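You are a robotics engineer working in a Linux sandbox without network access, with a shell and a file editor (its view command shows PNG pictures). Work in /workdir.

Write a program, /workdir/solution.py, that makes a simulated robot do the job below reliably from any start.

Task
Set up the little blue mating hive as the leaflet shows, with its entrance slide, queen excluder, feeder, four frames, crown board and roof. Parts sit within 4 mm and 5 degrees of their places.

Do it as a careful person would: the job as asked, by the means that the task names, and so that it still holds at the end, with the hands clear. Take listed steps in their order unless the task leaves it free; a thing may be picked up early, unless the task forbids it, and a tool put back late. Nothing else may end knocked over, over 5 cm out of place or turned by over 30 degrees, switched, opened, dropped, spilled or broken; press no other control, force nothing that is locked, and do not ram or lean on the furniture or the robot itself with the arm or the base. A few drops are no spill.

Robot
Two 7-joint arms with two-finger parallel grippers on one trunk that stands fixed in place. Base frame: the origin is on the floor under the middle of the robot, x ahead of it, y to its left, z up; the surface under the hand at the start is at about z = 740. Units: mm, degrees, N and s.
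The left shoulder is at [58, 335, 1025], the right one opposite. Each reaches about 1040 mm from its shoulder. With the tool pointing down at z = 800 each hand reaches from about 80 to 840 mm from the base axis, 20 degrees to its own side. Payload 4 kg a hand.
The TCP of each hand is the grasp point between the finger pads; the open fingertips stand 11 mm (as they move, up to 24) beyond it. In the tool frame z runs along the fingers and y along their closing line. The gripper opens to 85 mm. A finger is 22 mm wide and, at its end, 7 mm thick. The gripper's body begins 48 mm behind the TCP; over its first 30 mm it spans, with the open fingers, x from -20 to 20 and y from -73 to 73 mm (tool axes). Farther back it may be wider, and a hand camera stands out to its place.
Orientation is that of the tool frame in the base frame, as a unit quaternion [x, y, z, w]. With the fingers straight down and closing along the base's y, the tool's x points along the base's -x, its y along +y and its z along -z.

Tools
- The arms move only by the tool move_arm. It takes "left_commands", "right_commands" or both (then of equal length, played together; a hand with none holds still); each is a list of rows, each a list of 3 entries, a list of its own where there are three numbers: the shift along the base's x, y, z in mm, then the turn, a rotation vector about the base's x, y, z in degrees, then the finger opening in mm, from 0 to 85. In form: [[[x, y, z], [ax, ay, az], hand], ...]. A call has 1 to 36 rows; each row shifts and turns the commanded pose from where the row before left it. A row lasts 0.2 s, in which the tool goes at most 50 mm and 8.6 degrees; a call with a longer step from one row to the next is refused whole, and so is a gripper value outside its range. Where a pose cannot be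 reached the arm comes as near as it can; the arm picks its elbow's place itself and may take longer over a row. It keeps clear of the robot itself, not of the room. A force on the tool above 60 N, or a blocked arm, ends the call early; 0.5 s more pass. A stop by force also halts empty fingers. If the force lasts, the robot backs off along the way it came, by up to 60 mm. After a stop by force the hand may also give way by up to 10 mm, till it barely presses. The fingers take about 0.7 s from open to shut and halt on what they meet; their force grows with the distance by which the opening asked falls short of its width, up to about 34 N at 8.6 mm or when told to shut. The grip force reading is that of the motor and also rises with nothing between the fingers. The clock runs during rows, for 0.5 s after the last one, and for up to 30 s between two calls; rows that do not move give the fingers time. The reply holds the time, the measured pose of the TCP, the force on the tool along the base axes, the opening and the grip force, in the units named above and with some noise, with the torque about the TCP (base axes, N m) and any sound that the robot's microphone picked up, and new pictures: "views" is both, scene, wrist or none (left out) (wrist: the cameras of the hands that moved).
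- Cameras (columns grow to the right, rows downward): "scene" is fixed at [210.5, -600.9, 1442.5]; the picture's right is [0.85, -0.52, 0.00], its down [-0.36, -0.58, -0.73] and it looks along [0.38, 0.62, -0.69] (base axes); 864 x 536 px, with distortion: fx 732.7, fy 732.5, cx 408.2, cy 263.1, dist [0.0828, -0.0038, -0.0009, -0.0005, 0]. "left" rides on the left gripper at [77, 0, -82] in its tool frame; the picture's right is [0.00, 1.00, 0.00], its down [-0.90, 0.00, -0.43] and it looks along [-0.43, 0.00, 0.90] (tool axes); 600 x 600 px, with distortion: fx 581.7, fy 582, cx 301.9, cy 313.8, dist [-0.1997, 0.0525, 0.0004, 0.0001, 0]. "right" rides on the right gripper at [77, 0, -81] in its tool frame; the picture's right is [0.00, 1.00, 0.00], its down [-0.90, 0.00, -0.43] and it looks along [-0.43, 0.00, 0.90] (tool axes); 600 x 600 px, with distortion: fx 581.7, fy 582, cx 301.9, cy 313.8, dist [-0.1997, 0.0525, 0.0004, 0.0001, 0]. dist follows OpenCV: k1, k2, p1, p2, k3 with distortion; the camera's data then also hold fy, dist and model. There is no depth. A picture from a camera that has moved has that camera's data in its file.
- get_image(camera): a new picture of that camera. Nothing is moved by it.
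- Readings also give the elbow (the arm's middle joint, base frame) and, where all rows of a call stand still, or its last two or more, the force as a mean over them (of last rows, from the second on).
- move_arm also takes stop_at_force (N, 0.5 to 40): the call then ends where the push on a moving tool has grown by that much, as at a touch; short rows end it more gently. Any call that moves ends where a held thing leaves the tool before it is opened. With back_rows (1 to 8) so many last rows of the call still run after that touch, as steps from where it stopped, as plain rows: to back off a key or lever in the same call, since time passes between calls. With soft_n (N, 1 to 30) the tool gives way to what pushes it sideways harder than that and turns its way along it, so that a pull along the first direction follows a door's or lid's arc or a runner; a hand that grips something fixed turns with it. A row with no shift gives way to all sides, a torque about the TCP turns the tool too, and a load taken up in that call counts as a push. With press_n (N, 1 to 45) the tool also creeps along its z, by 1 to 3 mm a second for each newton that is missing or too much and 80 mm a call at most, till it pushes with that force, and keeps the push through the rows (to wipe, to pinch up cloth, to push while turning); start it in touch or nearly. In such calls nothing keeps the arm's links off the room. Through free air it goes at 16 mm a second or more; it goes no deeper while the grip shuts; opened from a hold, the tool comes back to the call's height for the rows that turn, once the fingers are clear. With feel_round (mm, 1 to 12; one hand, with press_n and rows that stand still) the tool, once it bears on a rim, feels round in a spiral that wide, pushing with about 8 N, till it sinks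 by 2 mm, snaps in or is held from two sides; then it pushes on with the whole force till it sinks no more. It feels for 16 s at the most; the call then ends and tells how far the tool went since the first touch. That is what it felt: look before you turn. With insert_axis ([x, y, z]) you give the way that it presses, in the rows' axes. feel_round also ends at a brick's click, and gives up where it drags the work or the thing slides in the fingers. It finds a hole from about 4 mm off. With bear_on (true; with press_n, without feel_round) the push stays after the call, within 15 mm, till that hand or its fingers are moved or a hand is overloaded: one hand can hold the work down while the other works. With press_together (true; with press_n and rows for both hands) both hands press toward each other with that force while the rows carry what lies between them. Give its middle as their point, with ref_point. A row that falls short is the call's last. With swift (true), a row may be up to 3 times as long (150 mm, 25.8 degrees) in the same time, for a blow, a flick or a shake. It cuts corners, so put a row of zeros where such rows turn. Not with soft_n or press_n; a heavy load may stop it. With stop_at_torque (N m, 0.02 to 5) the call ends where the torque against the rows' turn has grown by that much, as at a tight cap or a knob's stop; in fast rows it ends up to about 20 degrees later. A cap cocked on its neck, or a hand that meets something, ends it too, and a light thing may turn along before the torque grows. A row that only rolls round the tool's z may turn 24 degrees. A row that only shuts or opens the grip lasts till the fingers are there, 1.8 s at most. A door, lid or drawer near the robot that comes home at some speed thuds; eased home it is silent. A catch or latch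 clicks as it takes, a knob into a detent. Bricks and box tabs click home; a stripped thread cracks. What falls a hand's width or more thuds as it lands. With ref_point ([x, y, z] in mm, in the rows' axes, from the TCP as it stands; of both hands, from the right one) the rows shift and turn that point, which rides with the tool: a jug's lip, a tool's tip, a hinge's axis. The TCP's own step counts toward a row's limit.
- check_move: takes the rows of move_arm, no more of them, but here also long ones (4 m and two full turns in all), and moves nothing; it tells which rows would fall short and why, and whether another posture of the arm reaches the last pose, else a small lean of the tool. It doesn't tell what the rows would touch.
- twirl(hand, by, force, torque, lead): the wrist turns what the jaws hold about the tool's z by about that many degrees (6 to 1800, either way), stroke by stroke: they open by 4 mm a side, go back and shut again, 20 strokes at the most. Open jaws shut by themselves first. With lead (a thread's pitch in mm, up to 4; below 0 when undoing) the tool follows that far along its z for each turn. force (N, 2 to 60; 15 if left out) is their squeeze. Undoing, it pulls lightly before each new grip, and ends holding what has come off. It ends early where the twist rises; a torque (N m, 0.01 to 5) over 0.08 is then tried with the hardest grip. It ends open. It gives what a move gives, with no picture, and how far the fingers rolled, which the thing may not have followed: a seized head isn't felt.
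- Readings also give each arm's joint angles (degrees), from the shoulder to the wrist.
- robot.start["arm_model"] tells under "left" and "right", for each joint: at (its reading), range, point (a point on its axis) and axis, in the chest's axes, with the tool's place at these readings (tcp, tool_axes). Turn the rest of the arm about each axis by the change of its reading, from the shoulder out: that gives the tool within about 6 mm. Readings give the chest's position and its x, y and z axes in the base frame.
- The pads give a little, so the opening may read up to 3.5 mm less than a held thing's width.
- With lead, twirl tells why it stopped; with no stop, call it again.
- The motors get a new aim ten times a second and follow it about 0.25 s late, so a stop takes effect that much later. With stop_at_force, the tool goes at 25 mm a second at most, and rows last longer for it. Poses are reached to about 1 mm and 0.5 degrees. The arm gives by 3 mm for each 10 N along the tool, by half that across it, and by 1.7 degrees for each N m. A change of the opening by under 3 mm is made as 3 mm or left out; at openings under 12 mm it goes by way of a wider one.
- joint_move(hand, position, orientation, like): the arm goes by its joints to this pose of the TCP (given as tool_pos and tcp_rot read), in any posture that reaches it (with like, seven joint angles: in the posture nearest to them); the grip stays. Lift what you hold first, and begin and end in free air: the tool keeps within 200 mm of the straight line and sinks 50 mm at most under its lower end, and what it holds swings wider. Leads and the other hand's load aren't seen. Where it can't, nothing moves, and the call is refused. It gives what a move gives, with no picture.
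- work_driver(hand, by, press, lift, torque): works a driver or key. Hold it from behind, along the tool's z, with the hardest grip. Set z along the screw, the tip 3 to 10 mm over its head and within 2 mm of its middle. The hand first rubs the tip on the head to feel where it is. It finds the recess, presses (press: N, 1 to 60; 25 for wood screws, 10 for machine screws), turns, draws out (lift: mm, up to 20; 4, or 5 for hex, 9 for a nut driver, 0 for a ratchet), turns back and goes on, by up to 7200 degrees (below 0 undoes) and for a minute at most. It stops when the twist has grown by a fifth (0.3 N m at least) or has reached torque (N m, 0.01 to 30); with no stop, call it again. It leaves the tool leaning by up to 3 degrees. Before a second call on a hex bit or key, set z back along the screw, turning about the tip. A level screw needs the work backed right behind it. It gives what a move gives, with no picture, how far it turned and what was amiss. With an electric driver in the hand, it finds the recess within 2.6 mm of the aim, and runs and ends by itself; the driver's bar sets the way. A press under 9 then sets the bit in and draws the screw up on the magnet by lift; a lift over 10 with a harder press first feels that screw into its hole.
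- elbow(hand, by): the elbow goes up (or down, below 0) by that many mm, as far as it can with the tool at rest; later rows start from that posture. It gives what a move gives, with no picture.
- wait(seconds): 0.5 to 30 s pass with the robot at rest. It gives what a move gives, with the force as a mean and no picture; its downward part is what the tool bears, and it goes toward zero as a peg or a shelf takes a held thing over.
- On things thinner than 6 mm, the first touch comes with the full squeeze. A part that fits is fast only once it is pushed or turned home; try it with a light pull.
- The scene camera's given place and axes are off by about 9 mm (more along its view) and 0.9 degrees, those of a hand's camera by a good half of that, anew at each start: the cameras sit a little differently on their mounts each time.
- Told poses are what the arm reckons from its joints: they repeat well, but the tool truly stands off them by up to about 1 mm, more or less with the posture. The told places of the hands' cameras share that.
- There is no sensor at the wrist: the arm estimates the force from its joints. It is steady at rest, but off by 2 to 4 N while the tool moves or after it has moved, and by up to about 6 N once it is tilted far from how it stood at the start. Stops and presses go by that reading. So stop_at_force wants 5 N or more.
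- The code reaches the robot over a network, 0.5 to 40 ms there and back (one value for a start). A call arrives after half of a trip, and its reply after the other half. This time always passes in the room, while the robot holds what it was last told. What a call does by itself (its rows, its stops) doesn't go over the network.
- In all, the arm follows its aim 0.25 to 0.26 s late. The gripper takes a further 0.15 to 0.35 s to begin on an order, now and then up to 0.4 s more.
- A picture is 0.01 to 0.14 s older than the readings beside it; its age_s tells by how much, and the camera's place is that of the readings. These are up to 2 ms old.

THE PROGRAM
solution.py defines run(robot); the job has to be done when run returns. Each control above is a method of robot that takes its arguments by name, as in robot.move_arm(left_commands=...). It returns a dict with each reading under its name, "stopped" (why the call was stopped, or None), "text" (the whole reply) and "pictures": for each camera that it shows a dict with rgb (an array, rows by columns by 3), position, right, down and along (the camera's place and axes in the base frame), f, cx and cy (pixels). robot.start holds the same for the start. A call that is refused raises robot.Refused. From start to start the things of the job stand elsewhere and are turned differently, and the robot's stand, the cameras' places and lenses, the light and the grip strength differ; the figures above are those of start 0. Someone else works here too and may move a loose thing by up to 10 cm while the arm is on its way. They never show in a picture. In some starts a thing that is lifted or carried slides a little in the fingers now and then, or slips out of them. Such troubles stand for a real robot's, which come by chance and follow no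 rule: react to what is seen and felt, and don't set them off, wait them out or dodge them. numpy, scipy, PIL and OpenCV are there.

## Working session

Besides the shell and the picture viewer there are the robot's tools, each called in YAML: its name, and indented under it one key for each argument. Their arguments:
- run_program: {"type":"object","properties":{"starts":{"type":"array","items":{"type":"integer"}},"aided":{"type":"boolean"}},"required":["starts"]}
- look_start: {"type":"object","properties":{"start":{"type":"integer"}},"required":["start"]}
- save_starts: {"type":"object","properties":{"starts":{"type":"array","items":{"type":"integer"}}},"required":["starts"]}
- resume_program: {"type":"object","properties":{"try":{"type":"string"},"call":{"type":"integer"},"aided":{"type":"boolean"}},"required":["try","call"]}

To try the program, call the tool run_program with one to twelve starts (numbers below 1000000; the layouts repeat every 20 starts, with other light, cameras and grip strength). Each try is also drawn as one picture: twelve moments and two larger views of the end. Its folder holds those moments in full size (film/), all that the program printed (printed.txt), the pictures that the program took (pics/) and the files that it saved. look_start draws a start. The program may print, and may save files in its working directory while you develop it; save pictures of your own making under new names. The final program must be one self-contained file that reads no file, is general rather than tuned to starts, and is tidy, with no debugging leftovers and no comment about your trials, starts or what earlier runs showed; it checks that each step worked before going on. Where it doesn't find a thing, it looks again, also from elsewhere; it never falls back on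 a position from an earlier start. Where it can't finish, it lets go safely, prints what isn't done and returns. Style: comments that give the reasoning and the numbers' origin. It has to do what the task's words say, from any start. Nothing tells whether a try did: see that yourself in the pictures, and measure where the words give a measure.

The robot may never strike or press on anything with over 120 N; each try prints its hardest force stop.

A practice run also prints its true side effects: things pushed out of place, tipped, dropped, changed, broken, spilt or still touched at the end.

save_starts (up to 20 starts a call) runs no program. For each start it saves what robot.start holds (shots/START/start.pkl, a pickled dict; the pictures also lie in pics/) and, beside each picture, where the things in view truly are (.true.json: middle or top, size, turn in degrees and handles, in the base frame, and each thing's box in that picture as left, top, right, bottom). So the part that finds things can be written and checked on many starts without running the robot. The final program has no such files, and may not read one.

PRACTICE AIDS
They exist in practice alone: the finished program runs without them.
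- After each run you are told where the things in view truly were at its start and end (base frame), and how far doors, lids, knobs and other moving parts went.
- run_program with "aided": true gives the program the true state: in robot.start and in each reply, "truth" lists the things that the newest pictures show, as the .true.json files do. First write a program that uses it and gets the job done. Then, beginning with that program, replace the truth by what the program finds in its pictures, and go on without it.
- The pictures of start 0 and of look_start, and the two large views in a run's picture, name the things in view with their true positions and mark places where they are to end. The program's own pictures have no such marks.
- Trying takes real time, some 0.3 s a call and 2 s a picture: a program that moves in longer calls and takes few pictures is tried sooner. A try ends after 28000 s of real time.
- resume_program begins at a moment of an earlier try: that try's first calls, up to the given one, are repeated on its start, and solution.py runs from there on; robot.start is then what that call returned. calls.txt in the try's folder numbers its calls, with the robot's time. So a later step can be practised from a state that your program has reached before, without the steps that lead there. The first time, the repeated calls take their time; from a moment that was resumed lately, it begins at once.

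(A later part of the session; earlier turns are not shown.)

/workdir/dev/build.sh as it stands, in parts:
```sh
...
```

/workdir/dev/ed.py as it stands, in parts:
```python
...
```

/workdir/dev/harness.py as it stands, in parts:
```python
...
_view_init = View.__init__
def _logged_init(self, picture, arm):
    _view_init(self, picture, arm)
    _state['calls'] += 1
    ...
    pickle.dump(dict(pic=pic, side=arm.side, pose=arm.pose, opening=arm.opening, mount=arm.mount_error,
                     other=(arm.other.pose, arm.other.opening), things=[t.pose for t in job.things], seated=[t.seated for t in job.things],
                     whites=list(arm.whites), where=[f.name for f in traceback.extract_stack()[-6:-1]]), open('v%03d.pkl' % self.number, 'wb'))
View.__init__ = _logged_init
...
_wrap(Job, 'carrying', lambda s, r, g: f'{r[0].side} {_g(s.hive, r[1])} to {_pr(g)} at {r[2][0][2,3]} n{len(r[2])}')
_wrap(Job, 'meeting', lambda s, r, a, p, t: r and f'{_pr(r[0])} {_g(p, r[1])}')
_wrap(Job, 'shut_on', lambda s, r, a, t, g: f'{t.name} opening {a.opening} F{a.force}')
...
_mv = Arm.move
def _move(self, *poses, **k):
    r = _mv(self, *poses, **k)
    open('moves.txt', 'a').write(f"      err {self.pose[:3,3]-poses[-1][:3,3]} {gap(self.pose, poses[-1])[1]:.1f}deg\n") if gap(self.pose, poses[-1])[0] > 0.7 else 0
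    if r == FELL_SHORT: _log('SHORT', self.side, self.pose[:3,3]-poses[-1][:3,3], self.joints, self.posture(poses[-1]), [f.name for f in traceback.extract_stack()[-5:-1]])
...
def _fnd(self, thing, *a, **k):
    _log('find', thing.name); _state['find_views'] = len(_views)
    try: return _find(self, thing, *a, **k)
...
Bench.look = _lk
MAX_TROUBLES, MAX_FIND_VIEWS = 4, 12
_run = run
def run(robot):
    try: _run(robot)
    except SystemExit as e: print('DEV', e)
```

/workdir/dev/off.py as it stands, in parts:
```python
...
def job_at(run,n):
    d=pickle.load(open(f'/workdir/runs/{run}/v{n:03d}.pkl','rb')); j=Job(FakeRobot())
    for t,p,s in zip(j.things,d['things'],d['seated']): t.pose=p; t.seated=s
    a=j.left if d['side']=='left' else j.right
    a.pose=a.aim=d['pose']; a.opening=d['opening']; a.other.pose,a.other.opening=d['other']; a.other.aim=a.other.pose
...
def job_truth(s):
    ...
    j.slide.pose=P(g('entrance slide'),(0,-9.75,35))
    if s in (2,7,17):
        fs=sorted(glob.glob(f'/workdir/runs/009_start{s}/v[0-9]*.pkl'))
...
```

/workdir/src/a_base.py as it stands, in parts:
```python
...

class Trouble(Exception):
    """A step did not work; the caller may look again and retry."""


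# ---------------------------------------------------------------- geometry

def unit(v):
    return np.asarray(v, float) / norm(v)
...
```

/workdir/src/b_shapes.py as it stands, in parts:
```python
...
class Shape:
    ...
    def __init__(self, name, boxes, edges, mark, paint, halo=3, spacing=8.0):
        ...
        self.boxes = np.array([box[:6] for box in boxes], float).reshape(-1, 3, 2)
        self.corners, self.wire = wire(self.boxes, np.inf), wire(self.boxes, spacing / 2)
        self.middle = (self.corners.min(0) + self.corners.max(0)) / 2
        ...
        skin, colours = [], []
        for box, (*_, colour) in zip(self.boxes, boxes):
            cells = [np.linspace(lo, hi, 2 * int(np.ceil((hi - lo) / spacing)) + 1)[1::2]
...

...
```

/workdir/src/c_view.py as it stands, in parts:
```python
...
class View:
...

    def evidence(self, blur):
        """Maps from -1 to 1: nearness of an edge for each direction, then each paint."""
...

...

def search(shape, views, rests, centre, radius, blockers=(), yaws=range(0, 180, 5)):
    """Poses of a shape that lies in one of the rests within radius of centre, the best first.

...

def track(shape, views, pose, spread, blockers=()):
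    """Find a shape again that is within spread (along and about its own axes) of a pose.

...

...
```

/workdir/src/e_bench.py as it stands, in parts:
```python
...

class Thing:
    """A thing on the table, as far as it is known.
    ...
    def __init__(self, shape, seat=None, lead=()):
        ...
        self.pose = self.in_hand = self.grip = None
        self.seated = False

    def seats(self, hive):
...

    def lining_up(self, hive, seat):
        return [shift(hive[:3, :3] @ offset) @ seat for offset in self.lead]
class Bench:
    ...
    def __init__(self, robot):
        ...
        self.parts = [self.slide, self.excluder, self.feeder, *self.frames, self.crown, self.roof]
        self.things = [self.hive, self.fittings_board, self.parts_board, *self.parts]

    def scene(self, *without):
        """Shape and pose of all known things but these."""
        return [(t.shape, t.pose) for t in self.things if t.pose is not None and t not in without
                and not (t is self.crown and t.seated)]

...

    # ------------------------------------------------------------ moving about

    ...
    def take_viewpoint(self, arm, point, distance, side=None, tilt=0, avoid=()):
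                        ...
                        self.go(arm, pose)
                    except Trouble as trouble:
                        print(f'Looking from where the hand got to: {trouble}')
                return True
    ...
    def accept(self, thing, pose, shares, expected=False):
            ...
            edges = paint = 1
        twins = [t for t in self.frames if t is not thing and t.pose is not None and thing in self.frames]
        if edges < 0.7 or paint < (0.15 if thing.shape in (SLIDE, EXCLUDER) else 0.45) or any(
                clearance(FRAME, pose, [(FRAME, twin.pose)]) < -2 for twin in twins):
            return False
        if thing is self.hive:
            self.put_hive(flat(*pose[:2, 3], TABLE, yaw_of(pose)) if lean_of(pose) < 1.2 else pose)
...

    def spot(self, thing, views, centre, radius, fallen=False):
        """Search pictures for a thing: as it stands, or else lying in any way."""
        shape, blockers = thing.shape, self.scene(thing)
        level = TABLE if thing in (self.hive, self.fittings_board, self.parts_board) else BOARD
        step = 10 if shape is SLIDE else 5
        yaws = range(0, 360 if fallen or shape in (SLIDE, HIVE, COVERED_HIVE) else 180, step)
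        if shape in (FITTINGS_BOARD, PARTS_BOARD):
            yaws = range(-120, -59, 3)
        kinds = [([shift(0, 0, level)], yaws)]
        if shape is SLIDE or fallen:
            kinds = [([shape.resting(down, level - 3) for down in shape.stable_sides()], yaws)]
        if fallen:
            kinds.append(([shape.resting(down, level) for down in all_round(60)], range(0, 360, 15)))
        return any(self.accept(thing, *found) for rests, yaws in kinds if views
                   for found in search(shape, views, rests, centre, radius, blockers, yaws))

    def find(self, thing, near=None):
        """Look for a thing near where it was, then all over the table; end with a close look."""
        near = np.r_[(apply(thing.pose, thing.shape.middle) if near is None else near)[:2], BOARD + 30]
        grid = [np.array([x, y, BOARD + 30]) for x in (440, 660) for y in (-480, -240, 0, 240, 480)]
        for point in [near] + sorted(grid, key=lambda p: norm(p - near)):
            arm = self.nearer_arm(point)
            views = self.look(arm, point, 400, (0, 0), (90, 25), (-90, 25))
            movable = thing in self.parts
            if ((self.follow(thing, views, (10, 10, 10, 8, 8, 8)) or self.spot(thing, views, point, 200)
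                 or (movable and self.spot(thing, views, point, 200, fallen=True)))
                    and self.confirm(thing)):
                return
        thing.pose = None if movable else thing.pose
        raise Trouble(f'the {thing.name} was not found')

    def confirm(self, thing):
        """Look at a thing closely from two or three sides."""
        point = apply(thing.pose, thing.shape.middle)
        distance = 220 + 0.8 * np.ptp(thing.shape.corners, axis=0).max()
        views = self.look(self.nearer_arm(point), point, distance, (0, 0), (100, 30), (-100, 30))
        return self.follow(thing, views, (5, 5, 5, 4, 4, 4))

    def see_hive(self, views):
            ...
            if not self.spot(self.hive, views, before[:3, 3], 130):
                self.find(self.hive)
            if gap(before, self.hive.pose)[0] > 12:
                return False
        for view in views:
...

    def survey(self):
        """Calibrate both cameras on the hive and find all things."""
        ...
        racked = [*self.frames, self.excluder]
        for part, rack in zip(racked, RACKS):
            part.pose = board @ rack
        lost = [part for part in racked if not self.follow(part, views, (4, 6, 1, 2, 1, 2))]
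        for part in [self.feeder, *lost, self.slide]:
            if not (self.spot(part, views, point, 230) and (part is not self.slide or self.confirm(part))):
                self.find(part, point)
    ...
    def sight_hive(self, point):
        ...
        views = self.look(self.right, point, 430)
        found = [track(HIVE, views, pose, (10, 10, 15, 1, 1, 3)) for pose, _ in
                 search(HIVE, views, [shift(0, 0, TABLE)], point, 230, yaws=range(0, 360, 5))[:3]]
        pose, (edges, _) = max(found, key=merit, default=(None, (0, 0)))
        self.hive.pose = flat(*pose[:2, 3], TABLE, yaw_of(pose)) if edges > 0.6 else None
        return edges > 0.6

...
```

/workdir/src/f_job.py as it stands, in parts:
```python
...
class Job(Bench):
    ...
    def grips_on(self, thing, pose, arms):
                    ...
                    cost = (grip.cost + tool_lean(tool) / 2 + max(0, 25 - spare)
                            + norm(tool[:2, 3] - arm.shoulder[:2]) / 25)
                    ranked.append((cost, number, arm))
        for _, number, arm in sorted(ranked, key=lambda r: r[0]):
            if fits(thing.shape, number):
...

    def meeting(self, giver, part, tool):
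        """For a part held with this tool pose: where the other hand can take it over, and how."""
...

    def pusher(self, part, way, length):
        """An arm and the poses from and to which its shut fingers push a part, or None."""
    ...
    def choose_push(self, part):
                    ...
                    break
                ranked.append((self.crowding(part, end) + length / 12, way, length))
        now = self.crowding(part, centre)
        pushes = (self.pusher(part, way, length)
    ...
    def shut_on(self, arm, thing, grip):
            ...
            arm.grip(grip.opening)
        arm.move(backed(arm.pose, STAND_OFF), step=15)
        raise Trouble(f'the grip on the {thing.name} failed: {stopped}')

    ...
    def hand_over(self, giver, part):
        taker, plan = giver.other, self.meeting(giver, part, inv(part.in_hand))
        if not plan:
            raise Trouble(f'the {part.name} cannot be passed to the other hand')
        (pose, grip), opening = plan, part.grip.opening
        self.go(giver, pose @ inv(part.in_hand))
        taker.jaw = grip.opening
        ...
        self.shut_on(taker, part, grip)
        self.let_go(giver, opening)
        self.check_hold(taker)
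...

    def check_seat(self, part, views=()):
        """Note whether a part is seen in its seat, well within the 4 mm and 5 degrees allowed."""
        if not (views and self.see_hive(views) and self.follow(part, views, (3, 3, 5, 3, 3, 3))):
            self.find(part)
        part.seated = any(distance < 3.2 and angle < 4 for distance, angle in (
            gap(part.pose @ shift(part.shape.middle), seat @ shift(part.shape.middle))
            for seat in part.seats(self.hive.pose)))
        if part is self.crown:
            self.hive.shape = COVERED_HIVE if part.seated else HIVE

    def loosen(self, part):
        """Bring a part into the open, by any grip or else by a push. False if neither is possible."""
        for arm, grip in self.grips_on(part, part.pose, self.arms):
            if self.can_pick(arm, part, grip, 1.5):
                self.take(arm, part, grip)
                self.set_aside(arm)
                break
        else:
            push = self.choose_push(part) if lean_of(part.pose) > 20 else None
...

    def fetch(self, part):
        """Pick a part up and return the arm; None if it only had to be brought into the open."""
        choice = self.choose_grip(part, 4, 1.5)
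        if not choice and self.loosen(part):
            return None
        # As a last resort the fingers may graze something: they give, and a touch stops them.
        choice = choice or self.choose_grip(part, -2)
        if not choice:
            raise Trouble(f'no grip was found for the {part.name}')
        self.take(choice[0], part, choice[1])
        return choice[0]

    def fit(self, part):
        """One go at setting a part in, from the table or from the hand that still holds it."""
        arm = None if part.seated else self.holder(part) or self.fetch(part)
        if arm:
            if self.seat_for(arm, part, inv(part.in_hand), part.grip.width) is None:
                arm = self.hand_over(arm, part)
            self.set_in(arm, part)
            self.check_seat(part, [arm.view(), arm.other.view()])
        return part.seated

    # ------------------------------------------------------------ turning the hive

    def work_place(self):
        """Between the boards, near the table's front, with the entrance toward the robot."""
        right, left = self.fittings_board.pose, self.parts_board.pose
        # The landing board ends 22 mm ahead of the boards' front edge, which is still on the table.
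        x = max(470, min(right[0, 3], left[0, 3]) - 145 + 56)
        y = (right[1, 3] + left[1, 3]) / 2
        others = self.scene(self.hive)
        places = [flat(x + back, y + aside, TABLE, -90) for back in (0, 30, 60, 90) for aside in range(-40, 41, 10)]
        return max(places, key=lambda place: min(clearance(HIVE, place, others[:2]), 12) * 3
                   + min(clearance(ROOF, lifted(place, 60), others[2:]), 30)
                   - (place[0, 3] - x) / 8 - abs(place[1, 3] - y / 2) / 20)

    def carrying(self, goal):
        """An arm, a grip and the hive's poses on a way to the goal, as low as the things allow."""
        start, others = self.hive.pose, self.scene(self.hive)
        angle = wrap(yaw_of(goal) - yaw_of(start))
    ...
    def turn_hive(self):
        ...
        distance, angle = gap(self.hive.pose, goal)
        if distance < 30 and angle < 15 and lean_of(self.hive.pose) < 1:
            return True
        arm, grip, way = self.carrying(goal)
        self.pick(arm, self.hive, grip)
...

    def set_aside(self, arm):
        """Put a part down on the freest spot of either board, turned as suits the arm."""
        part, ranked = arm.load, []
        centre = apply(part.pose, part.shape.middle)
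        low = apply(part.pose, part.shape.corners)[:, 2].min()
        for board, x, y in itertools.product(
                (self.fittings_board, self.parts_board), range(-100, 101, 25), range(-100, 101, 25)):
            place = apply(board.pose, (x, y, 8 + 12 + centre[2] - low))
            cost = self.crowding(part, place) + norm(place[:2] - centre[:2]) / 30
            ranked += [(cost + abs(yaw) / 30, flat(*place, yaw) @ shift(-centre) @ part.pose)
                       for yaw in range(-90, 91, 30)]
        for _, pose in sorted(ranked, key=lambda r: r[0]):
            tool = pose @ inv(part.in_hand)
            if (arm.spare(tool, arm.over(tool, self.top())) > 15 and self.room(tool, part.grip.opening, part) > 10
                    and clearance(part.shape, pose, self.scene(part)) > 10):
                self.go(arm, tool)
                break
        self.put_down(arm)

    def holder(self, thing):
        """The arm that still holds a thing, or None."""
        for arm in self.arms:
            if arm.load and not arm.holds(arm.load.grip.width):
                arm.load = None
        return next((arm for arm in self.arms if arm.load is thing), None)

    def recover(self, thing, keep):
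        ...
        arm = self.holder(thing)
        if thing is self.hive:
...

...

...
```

View /workdir/tmp/a.png

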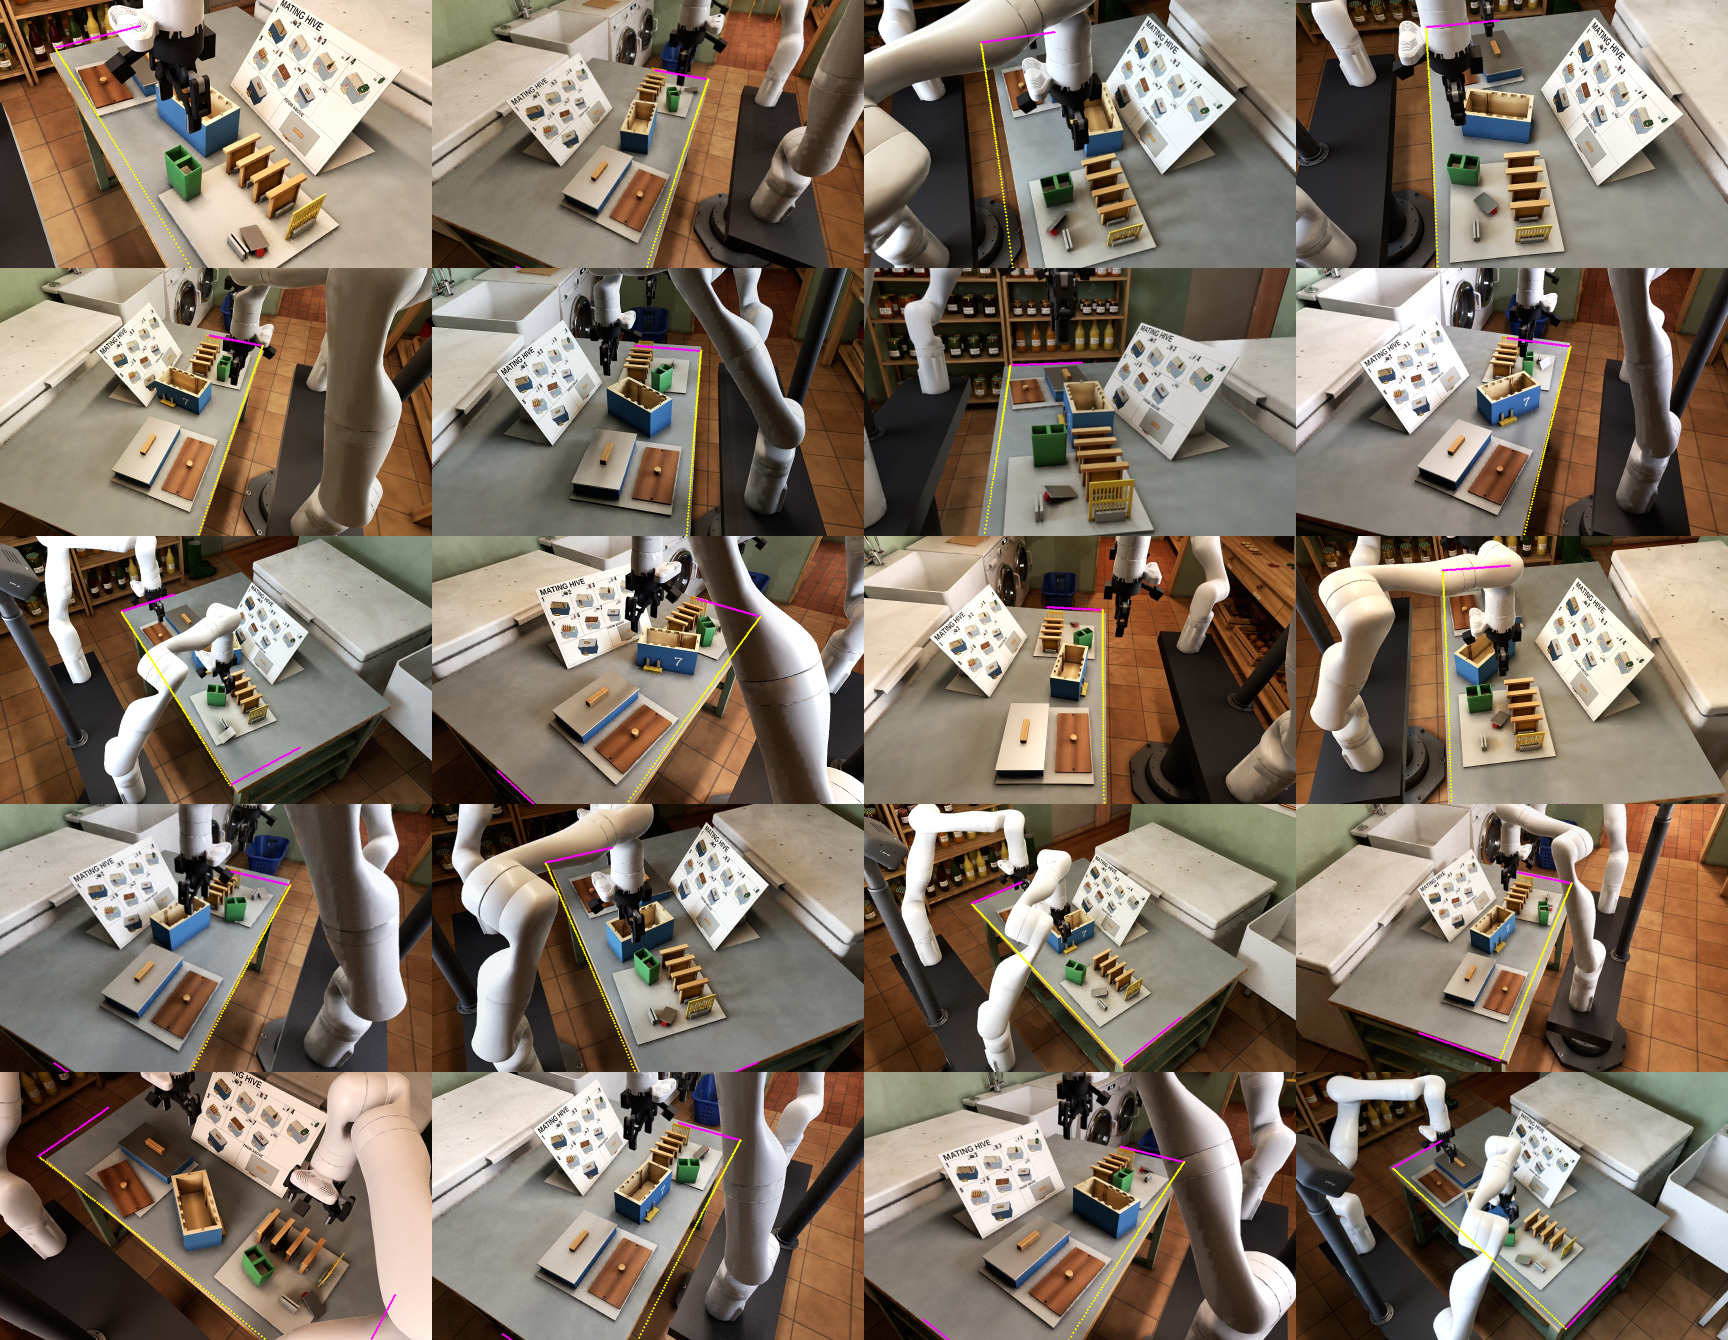

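```bash
cd /workdir; cp -r src tmp/src_016; cd dev; python3 - <<'E'
from ed import *
sub('A','''class Trouble(Exception):
    """A step did not work; the caller may look again and retry."""
''','''class Trouble(Exception):
    """A step did not work; the caller may look again and retry."""


class GiveUp(Exception):
    """The job cannot be finished."""
''')
cut('C','def search(','def track(','''def trials_on_level(shape, views, rests, yaws, centre, radius, paint):
    """Trials for a shape that lies in one of the rests: its mark near all pixels of a paint.

    A trial is a set of rotations, a point of the shape, and the spots at which to try that point.
    """
    for rest in rests:
        height = apply(rest, shape.mark)[2]
        cells = [np.zeros((0, 2))]
        for view in views:
            mask = cv2.dilate(view.paints[paint].astype(np.uint8), np.ones((shape.halo,) * 2))
            pixels = np.argwhere(mask[::3, ::3])[:, ::-1] * 3
            if len(pixels):
                cells.append(np.rint(view.on_level(pixels, height)[:, :2] / 5) * 5)
        cells = np.unique(np.concatenate(cells), axis=0)
        cells = cells[norm(cells - centre[:2], axis=1) < radius + norm(shape.mark - shape.middle)]
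        turns = np.array([(turn(Z, yaw) @ rest)[:3, :3] for yaw in yaws])
        yield turns, shape.mark, np.c_[cells, np.full(len(cells), height)]


def trials_in_space(shape, views, centre, radius, blockers):
    """Trials for a shape that lies in any way and at any height.

    The middle of its paint is tried where the lines of sight to that paint meet. Spots whose
    paint no known thing accounts for come first.
    """
    span, heights = np.arange(-radius, radius, 7), np.arange(TABLE + 2, TABLE + 190, 7)
    spots = np.stack(np.meshgrid(centre[0] + span, centre[1] + span, heights), -1).reshape(-1, 3)
    seen_by, worth = np.zeros(len(spots)), np.zeros(len(spots))
    for view in views:
        paint = view.paints[shape.paint].astype(np.float32)
        known = view.covered(blockers, shape.paint)
        pixels = view.project(spots)
        u, v = np.clip(pixels, 0, view.size - 1).astype(int).T
        seen = view.shows(pixels) & ~view.blocked(spots, blockers)
        keep = ~seen | (cv2.dilate(paint, np.ones((9, 9)))[v, u] > 0)
        worth += seen * cv2.blur(paint * np.where(known, 0.3, 1), (35, 35))[v, u]
        spots, seen_by, worth = spots[keep], (seen_by + seen)[keep], worth[keep]
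    best = np.argsort(-worth)
    turns = np.array([(turn(Z, yaw) @ shape.resting(down, 0))[:3, :3]
                      for down in all_round(80) for yaw in range(0, 360, 18)])
    yield turns, shape.skin[shape.colours == shape.paint].mean(0), spots[best[seen_by[best] > 1][:500]]


def search(shape, views, trials, stray, blockers=()):
    """The poses that the best of the trials lead to, each with its support."""
    rough = []
    for turns, point, spots in trials:
        tiles = np.floor((spots - spots.min(0, initial=1e9)) / 60)
        for tile in np.unique(tiles, axis=0):
            places = spots[(tiles == tile).all(1)] - (turns @ point)[:, None]
            score = likeness(shape, views, turns, places, 6, blockers, count=30)
            for i in np.argsort(-score.max(1))[:6 + len(turns) // 100]:
                rough.append((score[i].max(), make_pose(turns[i], places[i, score[i].argmax()])))
    rough = distinct(shape, [pose for _, pose in sorted(rough, key=lambda r: -r[0])], 24)
    if rough:
        spread = (3, 3, 0, 0, 0, 3) if stray is STANDING else (3, 3, 3, 6, 6, 6)
        rough = climb(shape, views, rough, spread, blockers)
    return [refine(shape, views, pose, stray, blockers) for pose in distinct(shape, rough, 8)]


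''')
sub('C','''    def evidence(self, blur):''','''    def covered(self, things, paint):
        """A mask of where the (shape, pose) things have this paint."""
        mask = np.zeros(self.size[::-1], np.uint8)
        for shape, pose in things:
            for box in shape.boxes[shape.box_colours == paint]:
                corners = self.project(apply(pose, wire([box], np.inf))).astype(np.int32)
                cv2.fillConvexPoly(mask, cv2.convexHull(corners), 1)
        return cv2.dilate(mask, np.ones((7, 7))) > 0

    def evidence(self, blur):''')
sub('B','''        self.corners, self.wire = wire(self.boxes, np.inf), wire(self.boxes, spacing / 2)''','''        self.box_colours = np.array([box[6] for box in boxes])
        self.corners, self.wire = wire(self.boxes, np.inf), wire(self.boxes, spacing / 2)''')
sub('B','''for box, (*_, colour) in zip(self.boxes, boxes):''','''for box, colour in zip(self.boxes, self.box_colours):''')
sub('E','''        self.seated = False
''','''        self.seated, self.lost = False, True
        self.failed = []    # tool poses at which a grip on it has failed
''')
sub('E','''if t.pose is not None and t not in without
                and not (t is self.crown and t.seated)]''','''if not t.lost and t not in without
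                and not (t is self.crown and t.seated)]''')
sub('E','''        twins = [t for t in self.frames if t is not thing and t.pose is not None and thing in self.frames]
        if edges < 0.7 or paint < (0.15 if thing.shape in (SLIDE, EXCLUDER) else 0.45) or any(
                clearance(FRAME, pose, [(FRAME, twin.pose)]) < -2 for twin in twins):
            return False
''','''        twins = [t for t in self.frames if t is not thing and not t.lost and thing in self.frames]
        if (edges < 0.7 or paint < (0.15 if thing.shape in (SLIDE, EXCLUDER) else 0.45)
                or apply(pose, thing.shape.corners)[:, 2].min() < TABLE - 5
                or any(norm((pose - twin.pose)[:3] @ (*FRAME.middle, 1)) < 10 for twin in twins)):
            return False
        thing.lost = False
''')
cut('E','    def spot(','    def confirm(','''    def spot(self, thing, views, centre, radius, fallen=False):
        """Search pictures for a thing: as it stands and then, if it may have fallen, lying in any way."""
        shape, blockers, found = thing.shape, self.scene(thing), []
        level = BOARD if thing in self.parts else TABLE
        yaws = (range(0, 180, 5) if thing in self.parts else
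                range(0, 360, 5) if thing is self.hive else range(-120, -59, 3))
        sides = [shape.resting(down, level - 3) for down in shape.stable_sides()]

        def on_level(rests, yaws, paint=shape.paint):
            return trials_on_level(shape, views, rests, yaws, centre, radius, paint)

        lying = on_level(sides, range(0, 360, 10)), FREE
        kinds = [lying if shape is SLIDE else (on_level([shift(0, 0, level)], yaws), STANDING)]
        if fallen:
            kinds.append((trials_in_space(shape, views, centre, radius, blockers), FREE))
            # The slide may hide its tab, and then shows only by its edges.
            kinds.append((on_level(sides, range(0, 360, 10), 'any'), FREE) if shape is SLIDE else lying)
        for trials, stray in kinds if views else ():
            found = sorted(found + search(shape, views, trials, stray, blockers), key=merit, reverse=True)
            if found and found[0][1][0] > 0.85 and self.accept(thing, *found[0]):
                return True
        return any(self.accept(thing, *fit) for fit in found)

    def find(self, thing, near=None):
        """Look for a thing near where it was, then all over the table; end with a close look."""
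        near = np.r_[(apply(thing.pose, thing.shape.middle) if near is None else near)[:2], BOARD + 30]
        grid = [np.array([x, y, BOARD + 30]) for x in (440, 660) for y in (-480, -240, 0, 240, 480)]
        steep, low = ((0, 0), (90, 25), (-90, 25)), ((125, 45), (0, 40), (-125, 45))
        for point, angles in [(near, steep), (near, low)] + [
                (point, steep) for point in sorted(grid, key=lambda p: norm(p - near))]:
            thing.lost = True
            views = self.look(self.nearer_arm(point), point, 400, *angles)
            if (self.follow(thing, views, (10, 10, 10, 8, 8, 8))
                    or self.spot(thing, views, point, 200, thing in self.parts)) and self.confirm(thing):
                return
        raise GiveUp(f'the {thing.name} was not found')

''')
sub('E','''        for part, rack in zip(racked, RACKS):
            part.pose = board @ rack
        lost = [part for part in racked if not self.follow(part, views, (4, 6, 1, 2, 1, 2))]
        for part in [self.feeder, *lost, self.slide]:''','''        for part, rack in zip(racked, RACKS):
            part.pose, part.lost = board @ rack, False
        for part in racked:
            part.lost = not self.follow(part, views, (4, 6, 1, 2, 1, 2))
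        for part in [self.feeder, *(part for part in racked if part.lost), self.slide]:''')
sub('E','''        found = [track(HIVE, views, pose, (10, 10, 15, 1, 1, 3)) for pose, _ in
                 search(HIVE, views, [shift(0, 0, TABLE)], point, 230, yaws=range(0, 360, 5))[:3]]
        pose, (edges, _) = max(found, key=merit, default=(None, (0, 0)))
        self.hive.pose = flat(*pose[:2, 3], TABLE, yaw_of(pose)) if edges > 0.6 else None
        return edges > 0.6''','''        trials = trials_on_level(HIVE, views, [shift(0, 0, TABLE)], range(0, 360, 5), point, 230, 'wood')
        found = [track(HIVE, views, pose, (10, 10, 15, 1, 1, 3))
                 for pose, _ in sorted(search(HIVE, views, trials, STANDING), key=merit)[-3:]]
        pose, (edges, _) = max(found, key=merit, default=(np.eye(4), (0, 0)))
        self.hive.pose, self.hive.lost = flat(*pose[:2, 3], TABLE, yaw_of(pose)), edges < 0.6
        return not self.hive.lost''')
sub('E','''    def survey(self):''','''    def take_stock(self, thing):
        """Find a thing that has got away, and the loose parts that it may have knocked."""
        point = apply(thing.pose, thing.shape.middle)
        self.find(thing)
        places = [point[:2], apply(thing.pose, thing.shape.middle)[:2]]
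        for part in self.parts:
            part.doubtful |= part is not thing and not part.seated and any(
                norm(part.pose[:2, 3] - place) < 140 for place in places)

    def survey(self):''')
E
grep -n "pose is None\|pose is not None" ../src/*.py
```

```text
../src/e_bench.py:68:        if self.fittings_board.pose is not None:
../src/e_bench.py:150:        if thing.pose is None or not views:
```

```bash
cd /workdir/dev; python3 - <<'E'
from ed import *
cut('E','    def take_stock(','    def survey(','''    def take_stock(self, thing):
        """Find a thing that has got away, and the loose parts that it may have knocked."""
        point = np.r_[apply(thing.pose, thing.shape.middle)[:2], BOARD + 30]
        near = [part for part in self.parts if part is not thing and not part.seated
                and box_distance(apply(inv(part.pose), [point]), part.shape.boxes)[0] < 110]
        thing.lost = True
        if near:
            point[:2] = (point[:2] + np.mean([part.pose[:2, 3] for part in near], axis=0)) / 2
            views = self.look(self.nearer_arm(point), point, 400, *STEEP_VIEWS)
            for part in near:
                part.lost = not self.follow(part, views, (4, 4, 2, 3, 3, 3))
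        for part in [thing, *near]:
            if part.lost:
                self.find(part)

''')
sub('E','''        steep, low = ((0, 0), (90, 25), (-90, 25)), ((125, 45), (0, 40), (-125, 45))
        for point, angles in [(near, steep), (near, low)] + [
                (point, steep) for point in sorted(grid, key=lambda p: norm(p - near))]:''','''        for point, angles in [(near, STEEP_VIEWS), (near, LOW_VIEWS)] + [
                (point, STEEP_VIEWS) for point in sorted(grid, key=lambda p: norm(p - near))]:''')
sub('E','''class Thing:''','''# Sets of viewpoints: the side from which the camera looks, and its tilt from the vertical.
STEEP_VIEWS = (90, 25), (0, 0), (-90, 25)
LOW_VIEWS = (-125, 45), (0, 40), (125, 45)


class Thing:''')
sub('E','''if self.fittings_board.pose is not None:''','''if not self.fittings_board.lost:''')
sub('E','''    def lining_up(self''','''    def is_home(self, hive):
        """Whether it is in its seat, well within the 4 mm and 5 degrees allowed."""
        middle = shift(self.shape.middle)
        return any(distance < 3.2 and angle < 4 for distance, angle in (
            gap(self.pose @ middle, seat @ middle) for seat in self.seats(hive)))

    def lining_up(self''')
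sub('E','''        self.things = [self.hive''','''        self.random = np.random.default_rng(0)
        self.things = [self.hive''')
sub('E','''    # ------------------------------------------------------------ moving about''','''    def crowding(self, part, points):
        """By how much the other things reach into the cone that a hand needs over each point."""
        total = 0
        for shape, pose in self.scene(part):
            x, y, height = (apply(pose, shape.wire) - BOARD * Z).T
            needed = np.interp(height, (-3, -2, 5, 45, 80), (0, 36, 48, 62, 75))
            total += np.array([(needed - np.hypot(x - a, y - b)).max(initial=0) for a, b, *_ in points])
        return total

    def open_spots(self):
        """Spots well inside the table, which ends 40 mm before the boards and 160 beside them."""
        (x, right), (_, left) = self.fittings_board.pose[:2, 3], self.parts_board.pose[:2, 3]
        return np.array(list(itertools.product(np.arange(x - 100, x + 101, 20),
                                               np.arange(right - 200, left + 201, 20))))

    # ------------------------------------------------------------ moving about''')

sub('J','''                            + norm(tool[:2, 3] - arm.shoulder[:2]) / 25)
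''','''                            + norm(tool[:2, 3] - arm.shoulder[:2]) / 25
                            + sum(25 for bad in thing.failed if np.less(gap(tool, bad), (12, 25)).all()))
''')
cut('J','    def meeting(','    def pusher(','''    def seating_grips(self, arm, part):
        """The grips with which an arm can set a part in, the best first."""
        choices = joined(self.grips_on(part, seat, [arm]) for seat in part.seats(self.hive.pose))
        return [grip for _, grip in choices if self.seat_for(arm, part, grip.tool, grip.width) is not None]

    def meeting(self, giver, part, held, grips):
        """Where the other hand can take a held part over, and with which of the grips; or None."""
        taker, tool = giver.other, held.tool
        holding = [(hand_shape(round(held.width)), tool), (hand_shape(held.opening), tool)]
        # Not over the open hive, out of which a dropped part is hard to get.
        spots = self.open_spots()
        spots = spots[(np.abs(spots[:, 1] - self.hive.pose[1, 3] + 120) < 220)
                      & (box_distance(apply(inv(self.hive.pose), np.c_[spots, np.full(len(spots), BOARD + 50)]),
                                      HIVE.boxes + (-25, 25)) > 25)
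                      & (spots[:, 0] < self.hive.pose[0, 3] + 20)]
        costs = self.crowding(part, spots) / 4
        for grip in grips:
            # The two wrists need at least 55 degrees between them.
            if tool[:3, 2] @ grip.tool[:3, 2] > 0.57 or any(
                    clearance(hand_shape(grip.opening), backed(grip.tool, back), holding) < 5
                    for back in (0, 20, STAND_OFF)):
                continue
            # The hands meet like a V, each from its own side.
            down, across = tool[:3, 2] + grip.tool[:3, 2], tool[:3, 2] - grip.tool[:3, 2]
            vee = tool_pose((0, 0, 0), -Z, -giver.sign * Y) @ inv(
                tool_pose(grip.tool[:3, 3], down + 1e-3 * X, across))
            ranked, random = [], np.random.default_rng(0)
            for spot in random.integers(len(spots), size=600):
                place = np.r_[spots[spot], TABLE + random.uniform(130, 290)]
                pose = nudge(np.r_[place, random.uniform(-1, 1, 3) * (25, 40, 60)]) @ vee
                spare = min(giver.spare(pose @ tool, backed(pose @ tool, STAND_OFF)),
                            taker.spare(pose @ grip.tool, backed(pose @ grip.tool, STAND_OFF)))
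                if spare > 8:
                    ranked.append((costs[spot] + place[2] / 8 - min(spare, 25), pose))
            for _, pose in sorted(ranked, key=lambda r: r[0]):
                if (self.room(pose @ tool, 52, part) > 25 and self.room(pose @ grip.tool, 52, part) > 25
                        and clearance(part.shape, pose, self.scene(part)) > 25):
                    return pose, grip
        return None

    def choose_grip(self, part, *margins):
        """The best (arm, grip) for a part, or None; one with no change of hands comes first."""
        choices = list(self.grips_on(part, part.pose, self.arms))
        seating_grips = functools.lru_cache()(self.seating_grips)
        for margin in margins:
            for arm, grip in choices:
                if (self.seat_for(arm, part, grip.tool, grip.width) is not None
                        and self.can_pick(arm, part, grip, margin)):
                    return arm, grip
            for arm, grip in choices:
                if (self.can_pick(arm, part, grip, margin)
                        and self.meeting(arm, part, grip, seating_grips(arm.other, part))):
                    return arm, grip
        return None

    def choose_frame(self, part):
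        """The frames are alike, so for this seat take one that is in the way, or else any free one."""
        def rank(frame):
            free = frame.pose is in_seat or any(
                self.can_pick(arm, frame, grip, 1.5) for arm, grip in self.grips_on(frame, frame.pose, self.arms))
            return not free, norm(frame.pose[:2, 3] - self.hive.pose[:2, 3]) > 130, lean_of(frame.pose) < 10

        loose = [frame for frame in self.frames if not frame.seated]
        in_seat = next((frame.pose for frame in loose if part.is_home(self.hive.pose, frame.pose)), None)
        best = min(loose, key=rank)
        part.pose, best.pose = best.pose, part.pose

''')
sub('E','''    def is_home(self, hive):
        """Whether it is in its seat, well within the 4 mm and 5 degrees allowed."""
        middle = shift(self.shape.middle)
        return any(distance < 3.2 and angle < 4 for distance, angle in (
            gap(self.pose @ middle, seat @ middle) for seat in self.seats(hive)))''','''    def is_home(self, hive, pose):
        """Whether a pose is its seat, well within the 4 mm and 5 degrees allowed."""
        middle = shift(self.shape.middle)
        return any(np.less(gap(pose @ middle, seat @ middle), (3.2, 4)).all() for seat in self.seats(hive))''')
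cut('J','    def choose_frame(','    def pusher(','''    def choose_frame(self, part):
        """The frames are alike: for a seat take one that is in it or in the way, else any free one."""
        def rank(frame):
            free = any(self.can_pick(arm, frame, grip, 1.5)
                       for arm, grip in self.grips_on(frame, frame.pose, self.arms))
            return (not part.is_home(self.hive.pose, frame.pose), not free,
                    norm(frame.pose[:2, 3] - self.hive.pose[:2, 3]) > 130, lean_of(frame.pose) < 10)

        best = min((frame for frame in self.frames if not frame.seated), key=rank)
        part.pose, best.pose = best.pose, part.pose
        part.seated = part.is_home(self.hive.pose, part.pose)

''')
sub('J','''ranked.append((self.crowding(part, end) + length / 12, way, length))
        now = self.crowding(part, centre)''','''ranked.append((self.crowding(part, [end])[0] + length / 12, way, length))
        now = self.crowding(part, [centre])[0]''')
sub('J','''        arm.move(backed(arm.pose, STAND_OFF), step=15)
        raise Trouble(f'the grip on''','''        thing.failed.append(tool)
        arm.move(backed(arm.pose, STAND_OFF), step=15)
        raise Trouble(f'the grip on''')
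sub('J','''        taker, plan = giver.other, self.meeting(giver, part, inv(part.in_hand))
''','''        taker, held = giver.other, part.grip._replace(tool=inv(part.in_hand))
        plan = self.meeting(giver, part, held, self.seating_grips(taker, part))
''')
sub('J','''        (pose, grip), opening = plan, part.grip.opening
''','''        pose, grip = plan
''')
sub('J','''self.let_go(giver, opening)''','''self.let_go(giver, held.opening)''')
cut('J','    def check_seat(','    def loosen(','''    def check_seat(self, part, views=()):
        """Note whether a part is seen in its seat."""
        if not (views and self.see_hive(views) and self.follow(part, views, (3, 3, 5, 3, 3, 3))):
            self.take_stock(part)
        part.seated = part.is_home(self.hive.pose, part.pose)
        if part is self.crown:
            self.hive.shape = COVERED_HIVE if part.seated else HIVE

    def review(self):
        """Make sure that the topmost parts in the hive are still in their seats."""
        point = self.hive.pose[:3, 3] + RIM * Z
        views = self.look(self.nearer_arm(point), point, 300, *STEEP_VIEWS)
        for part in [self.crown] if self.crown.seated else self.frames:
            if part.seated:
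                self.hive.shape = HIVE
                self.check_seat(part, views)

''')
cut('J','    def fetch(','    # ------------------------------------------------------------ turning','''    def fetch(self, part):
        """Pick a part up and return the arm; None if something had to be moved first."""
        choice = self.choose_grip(part, 4, 1.5)
        if not choice and self.loosen(part):
            return None
        # As a last resort the fingers may graze something: they give, and a touch stops them.
        choice = choice or self.choose_grip(part, -2)
        if choice:
            self.take(choice[0], part, choice[1])
            return choice[0]
        for other in self.parts:
            if (other is not part and not other.seated
                    and clearance(other.shape, other.pose, [(part.shape, part.pose)]) < 40 and self.loosen(other)):
                return None
        raise Trouble(f'no grip was found for the {part.name}')

    def fit(self, part):
        """One go at setting a part in, from the table or from the hand that still holds it."""
        arm = self.holder(part)
        if not arm and part in self.frames:
            self.choose_frame(part)
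        if not arm and not part.seated:
            arm = self.fetch(part)
        if arm:
            if self.seat_for(arm, part, inv(part.in_hand), part.grip.width) is None:
                arm = self.hand_over(arm, part)
            self.set_in(arm, part)
            self.check_seat(part, [arm.view(), arm.other.view()])

''')
cut('J','    def work_place(','    def carrying(','''    def work_place(self):
        """Between the boards, with the entrance toward the robot.

        There is table in front of it, to catch a dropped slide, as far as the arms' reach allows.
        """
        right, left = self.fittings_board.pose, self.parts_board.pose
        x, y = np.clip(right[0, 3] - 15, 470, 585), (right[1, 3] + left[1, 3]) / 2
        others = self.scene(self.hive)
        places = [flat(x + back, y + aside, TABLE, -90)
                  for back in (-60, -30, 0, 30, 60) for aside in range(-40, 41, 10)]
        return max(places, key=lambda place: min(clearance(HIVE, place, others[:2]), 12) * 3
                   + min(clearance(ROOF, lifted(place, 60), others[2:]), 30)
                   - abs(place[0, 3] - x) / 8 - abs(place[1, 3] - y / 2) / 20)

''')
sub('J','''        if distance < 30 and angle < 15 and lean_of(self.hive.pose) < 1:
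            return True
''','''        self.hive.seated = distance < 30 and angle < 15 and lean_of(self.hive.pose) < 1
        if self.hive.seated:
            return
''')
sub('J','''            self.find(self.hive)
        return False
''','''            self.find(self.hive)
''')
cut('J','    def set_aside(','    def withdraw(','''    def set_aside(self, arm):
        """Put a part down on a free spot near by. Chance has a say, so that two goes differ."""
        part, spots = arm.load, self.open_spots()
        centre = apply(part.pose, part.shape.middle)
        height = BOARD + 10 + centre[2] - apply(part.pose, part.shape.corners)[:, 2].min()
        costs = self.crowding(part, spots) + norm(spots - centre[:2], axis=1) / 25
        ranked = [(cost + abs(yaw) / 30 + self.random.uniform(0, 4), (*spot, height, yaw))
                  for cost, spot in zip(costs, spots) for yaw in range(-150, 181, 30)]
        for _, place in sorted(ranked):
            pose = flat(*place) @ shift(-centre) @ part.pose
            tool = pose @ inv(part.in_hand)
            if (arm.spare(tool, arm.over(tool, self.top())) > 10 and self.room(tool, part.grip.opening, part) > 6
                    and clearance(part.shape, pose, self.scene(part)) > 9):
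                self.go(arm, tool)
                break
        self.put_down(arm)

    def holder(self, thing):
        """The arm that still holds a thing, or None."""
        return next((arm for arm in self.arms if arm.load is thing and arm.holds(thing.grip.width)), None)

    def recover(self, thing, afresh):
        """After trouble: keep the part in the hand unless starting afresh, else see where it lies."""
        missing = [thing]
        for arm in self.arms:
            if not arm.load:
                continue
            missing.append(arm.load)
            if not arm.holds(arm.load.grip.width):
                arm.load = None
            elif arm.load is self.hive:
                self.put_down(arm)
            elif afresh or arm.load is not thing:
                self.set_aside(arm)
            else:
                arm.move(arm.over(arm.pose, self.top()), step=8, stop_at_force=2 * TOUCH)
        for other in self.things:
            if (other.lost or other in missing) and not self.holder(other):
                self.check_seat(other) if other in self.parts else self.find(other)
        if afresh and thing.seat is not None and thing.seat[2, 3] > 12:
            self.review()

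    def set_up(self):
        """Work on the first step that is not done. Every third trouble starts that step afresh."""
        goes, troubles, troubled = collections.Counter(), collections.Counter(), False
        while thing := next((t for t in [self.hive, *self.parts] if not t.seated), None):
            goes[thing] += 1
            if goes[thing] > 24:
                raise GiveUp(f'the {thing.name} could not be put in its place')
            try:
                if troubled:
                    self.recover(thing, afresh=troubles[thing] % 3 == 0)
                elif thing is self.hive:
                    self.turn_hive()
                else:
                    self.fit(thing)
                troubled = False
            except Trouble as trouble:
                print(f'Trying again: {trouble}')
                troubles[thing], troubled = troubles[thing] + 1, True

''')
sub('J','''        job.attempt(job.hive, job.turn_hive)
        for part in job.parts:
            job.attempt(part, lambda: job.fit(part))
''','''        job.set_up()
''')
sub('J','''    except Trouble as trouble:
        print(f'Stopped''','''    except (Trouble, GiveUp) as trouble:
        print(f'Stopped''')
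sub('off.py'.join(['/workdir/dev/','']),'t.pose=p; t.seated=s','t.pose=p; t.seated=s; t.lost=p is None')
sub('/workdir/dev/off.py','''    if s in (2,7,17):''','''    for t in j.things: t.lost=False
    if s in (2,7,17):''')
E
cat t13.py t22.py; grep -n "left the tool" ../runs/016_start13/moves.txt | cut -c1-420
```

```text
from off import *
import sys
for s in map(int,sys.argv[1:]):
  j=job_truth(s); j.hive.pose=j.work_place(); p=j.slide
  for k in range(4):
    rel=inv(j.fittings_board.pose)@p.pose
    t=time.time(); c=j.choose_grip(p,4,1.5)
    print(s,'rel',apply(rel,SLIDE.middle),round(yaw_of(rel)),c and (c[0].side,c[1].width,c[1].tool[:3,3],round(tool_lean(p.pose@c[1].tool))),f'{time.time()-t:.0f}s',flush=True)
    if c: break
    t=time.time(); r=j.choose_push(p)
    if not r: print('  no push'); break
    w=(r[2]-r[1])[:3,3]; print('  push',r[0].side,w,round(tool_lean(r[1])),r[1][:3,0].round(1),f'{time.time()-t:.0f}s'); p.pose=shift(w-4*unit(w))@p.pose
from off import *
j=job_truth(3); j.hive.pose=flat(470,0,740,-90)
for part in j.parts:
    if part is not j.slide:
        t=time.time(); r=j.choose_grip(part,4,1.5)
        if r:
            a,g=r; seat=j.seat_for(a,part,g.tool,g.width)
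            print(part.name,a.side,g.tool[:3,3],g.width,g.opening,None if seat is None else j.release_height(part,seat@g.tool,g.width),round(time.time()-t,1))
        else: print(part.name,None)
    part.pose=part.seats(j.hive.pose)[0]; part.seated=True
    if part is j.crown: j.hive.shape=COVERED_HIVE
170:141 t305.0 right [470.5  35.2 872.8] J[40, 42, -2, 78, 1, 60, -42] dJ2 F[-0.5 -1.4  0.7] open 0.0 jaw 0 ['set_in', 'feel_to', '_move'] stopped in row 21 (right hand): the held thing left the tool; the commanded pose is now the measured one 
172:142 t306.0 right [460.4   4.5 924. ] J[38, 36, -2, 79, 1, 67, -39] dJ2 F[ 0.4 -0.6 -0.8] open 0.0 jaw 0 ['rest', 'travel', '_move'] stopped in row 2 (right hand): the held thing left the tool; the commanded pose is now the measured one 
280:237 t509.9 right [499.2  22.3 967.9] J[40, 40, 4, 63, -2, 80, -37] dJ4 F[ 0.8 -1.8 -1.4] open 0.0 jaw 0 ['go', 'travel', '_move'] stopped in row 18 (right hand): the held thing left the tool; the commanded pose is now the measured one 
407:354 t720.2 right [469.6  59.5 904.9] J[46, 41, 4, 73, -3, 66, -40] dJ4 F[ 0.1 -1.3  0.7] open 0.0 jaw 0 ['set_in', 'feel_to', '_move'] stopped in row 16 (right hand): the held thing left the tool; the commanded pose is now the measured one 
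449:388 t852.9 left [462.6 366.1 809.8] J[0, 33, 8, 113, -7, 35, 9] dJ8 F[-0.1  0.5 -0.5] open 0.0 jaw 0 ['fetch', 'take', '_move'] stopped in row 4 (left hand): the held thing left the tool; the commanded pose is now the measured one 
```

```bash
cd /workdir/dev; python3 - <<'E'
from ed import *
sub('J','''                arm.load = None
            elif arm.load is self.hive:''','''                arm.grip(arm.load.grip.width)
                arm.load = None
            elif arm.load is self.hive:''')
H='/workdir/dev/harness.py'
sub(H,"lambda s, r, a, p, t: r and","lambda s, r, a, p, t, g: r and")
sub(H,"seated=[t.seated for t in job.things],","seated=[t.seated for t in job.things], lost=[t.lost for t in job.things],")
sub('/workdir/dev/off.py',"    a=j.left if d['side']","    for t,l in zip(j.things,d.get('lost',[])): t.lost=l\n    a=j.left if d['side']")
sub(H,'''def _move(self, *poses, **k):
    r = _mv(self, *poses, **k)
''','''DROPS, _rng = {}, np.random.default_rng(0)
_shut = Job.shut_on
def _shut_on(self, arm, thing, grip):
    arm.drop_in = None
    _shut(self, arm, thing, grip)
    chance, most, low, high = DROPS.get(thing.name, (0, 0, 0, 0))
    if _rng.random() < chance and _state.setdefault('n' + thing.name, 0) < most and _state.get('drops', 0) < DROPS.get('all', 99):
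        arm.drop_in = _rng.uniform(low, high)
Job.shut_on = _shut_on
def _move(self, *poses, **k):
    if self.load and getattr(self, 'drop_in', None) is not None:
        for i, (a, b) in enumerate(zip((self.pose, *poses), poses)):
            d = gap(a, b)[0]
            if d > self.drop_in:
                r = _mv(self, *poses[:i], between(a, b, self.drop_in / d), **k); self.drop_in = None
                if r: return r
                _state['n' + self.load.name] += 1; _state['drops'] = _state.get('drops', 0) + 1
                _log('FORCED DROP', self.load.name, _pr(self.load.pose), 'hive', _pr(_state['job'].hive.pose))
                step = (unit(b[:3, 3] - a[:3, 3]) * (4 if k.get('step', 40) > 15 else 0)).tolist()
                self.note(self.robot.move_arm(**{self.side + '_commands': [[step, [0, 0, 0], float(min(85, self.load.grip.width + 8))]] * 5 + [[[0, 0, 0], [0, 0, 0], 0.0]] * 2}))
                return 'the held thing left the tool (forced)'
            self.drop_in -= d
    r = _mv(self, *poses, **k)
''')
sub(H,"_log('find', thing.name); ","_log('find', thing.name); ")
sub(H,'''def _logged_init(self, picture, arm):
''','''_get = Arm.view
def _view(self):
    reply = self.robot.get_image(camera=self.side); _state['truth'] = reply.get('truth')
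    return View(reply['pictures'][self.side], self)
Arm.view = _view
def _logged_init(self, picture, arm):
''')
sub(H,"whites=list(arm.whites),","truth=_state.get('truth'), whites=list(arm.whites),")
sub(H,'''def run(robot):
    try:''','''def run(robot):
    global _rng
    _rng = np.random.default_rng(int(abs(robot.start['pictures']['scene']['rgb'][::7, ::7].astype(int).sum())))
    try:''')
sub(H,"MAX_TROUBLES, MAX_FIND_VIEWS = 4, 12","MAX_TROUBLES, MAX_FIND_VIEWS = 10, 12")
E
cat > m_excl.py <<'E'
def _run(robot):
    job = Job(robot); job.survey()
    ex, arm = job.excluder, job.right
    a, g = job.choose_grip(ex, 4); job.take(a, ex, g)
    b = job.fittings_board.pose
    pose = shift(b[0, 3] - 20, b[1, 3] - 200, TABLE + 15) @ turn(X, 12) @ make_pose(ex.pose[:3, :3])
    job.go(a, pose @ inv(ex.in_hand)); a.grip(40); a.load = None
    a.move(lifted(a.pose, 60))
    job.find(ex)
    pickle.dump(dict(poses=[t.pose for t in job.things], mounts=[a.mount_error for a in job.arms], whites=[a.whites for a in job.arms]), open('state.pkl', 'wb'))
    _log('STATE'); print('calls', _state['calls'], _pr(ex.pose))
E
cd ..; dev/build.sh dev/m_excl.py; cd dev; python3 t22.py
```

```text
1949 solution.py
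queen excluder right [ 0.   0.  90.6] 3 26 0 0.1
feeder right [ 0.   0.  93.2] 10 32 0 0.1
frame right [  0.    0.  100.8] 16 38 8 0.1
frame right [  0.    0.  100.8] 16 38 6 0.1
frame right [  0.    0.  100.8] 16 38 6 0.1
frame right [  0.    0.  100.8] 16 38 6 0.1
crown board left [ 0.   1.5 31.4] 22 50 0 0.1
roof left [ 0.   0.  71.6] 20 50 0 0.0
```

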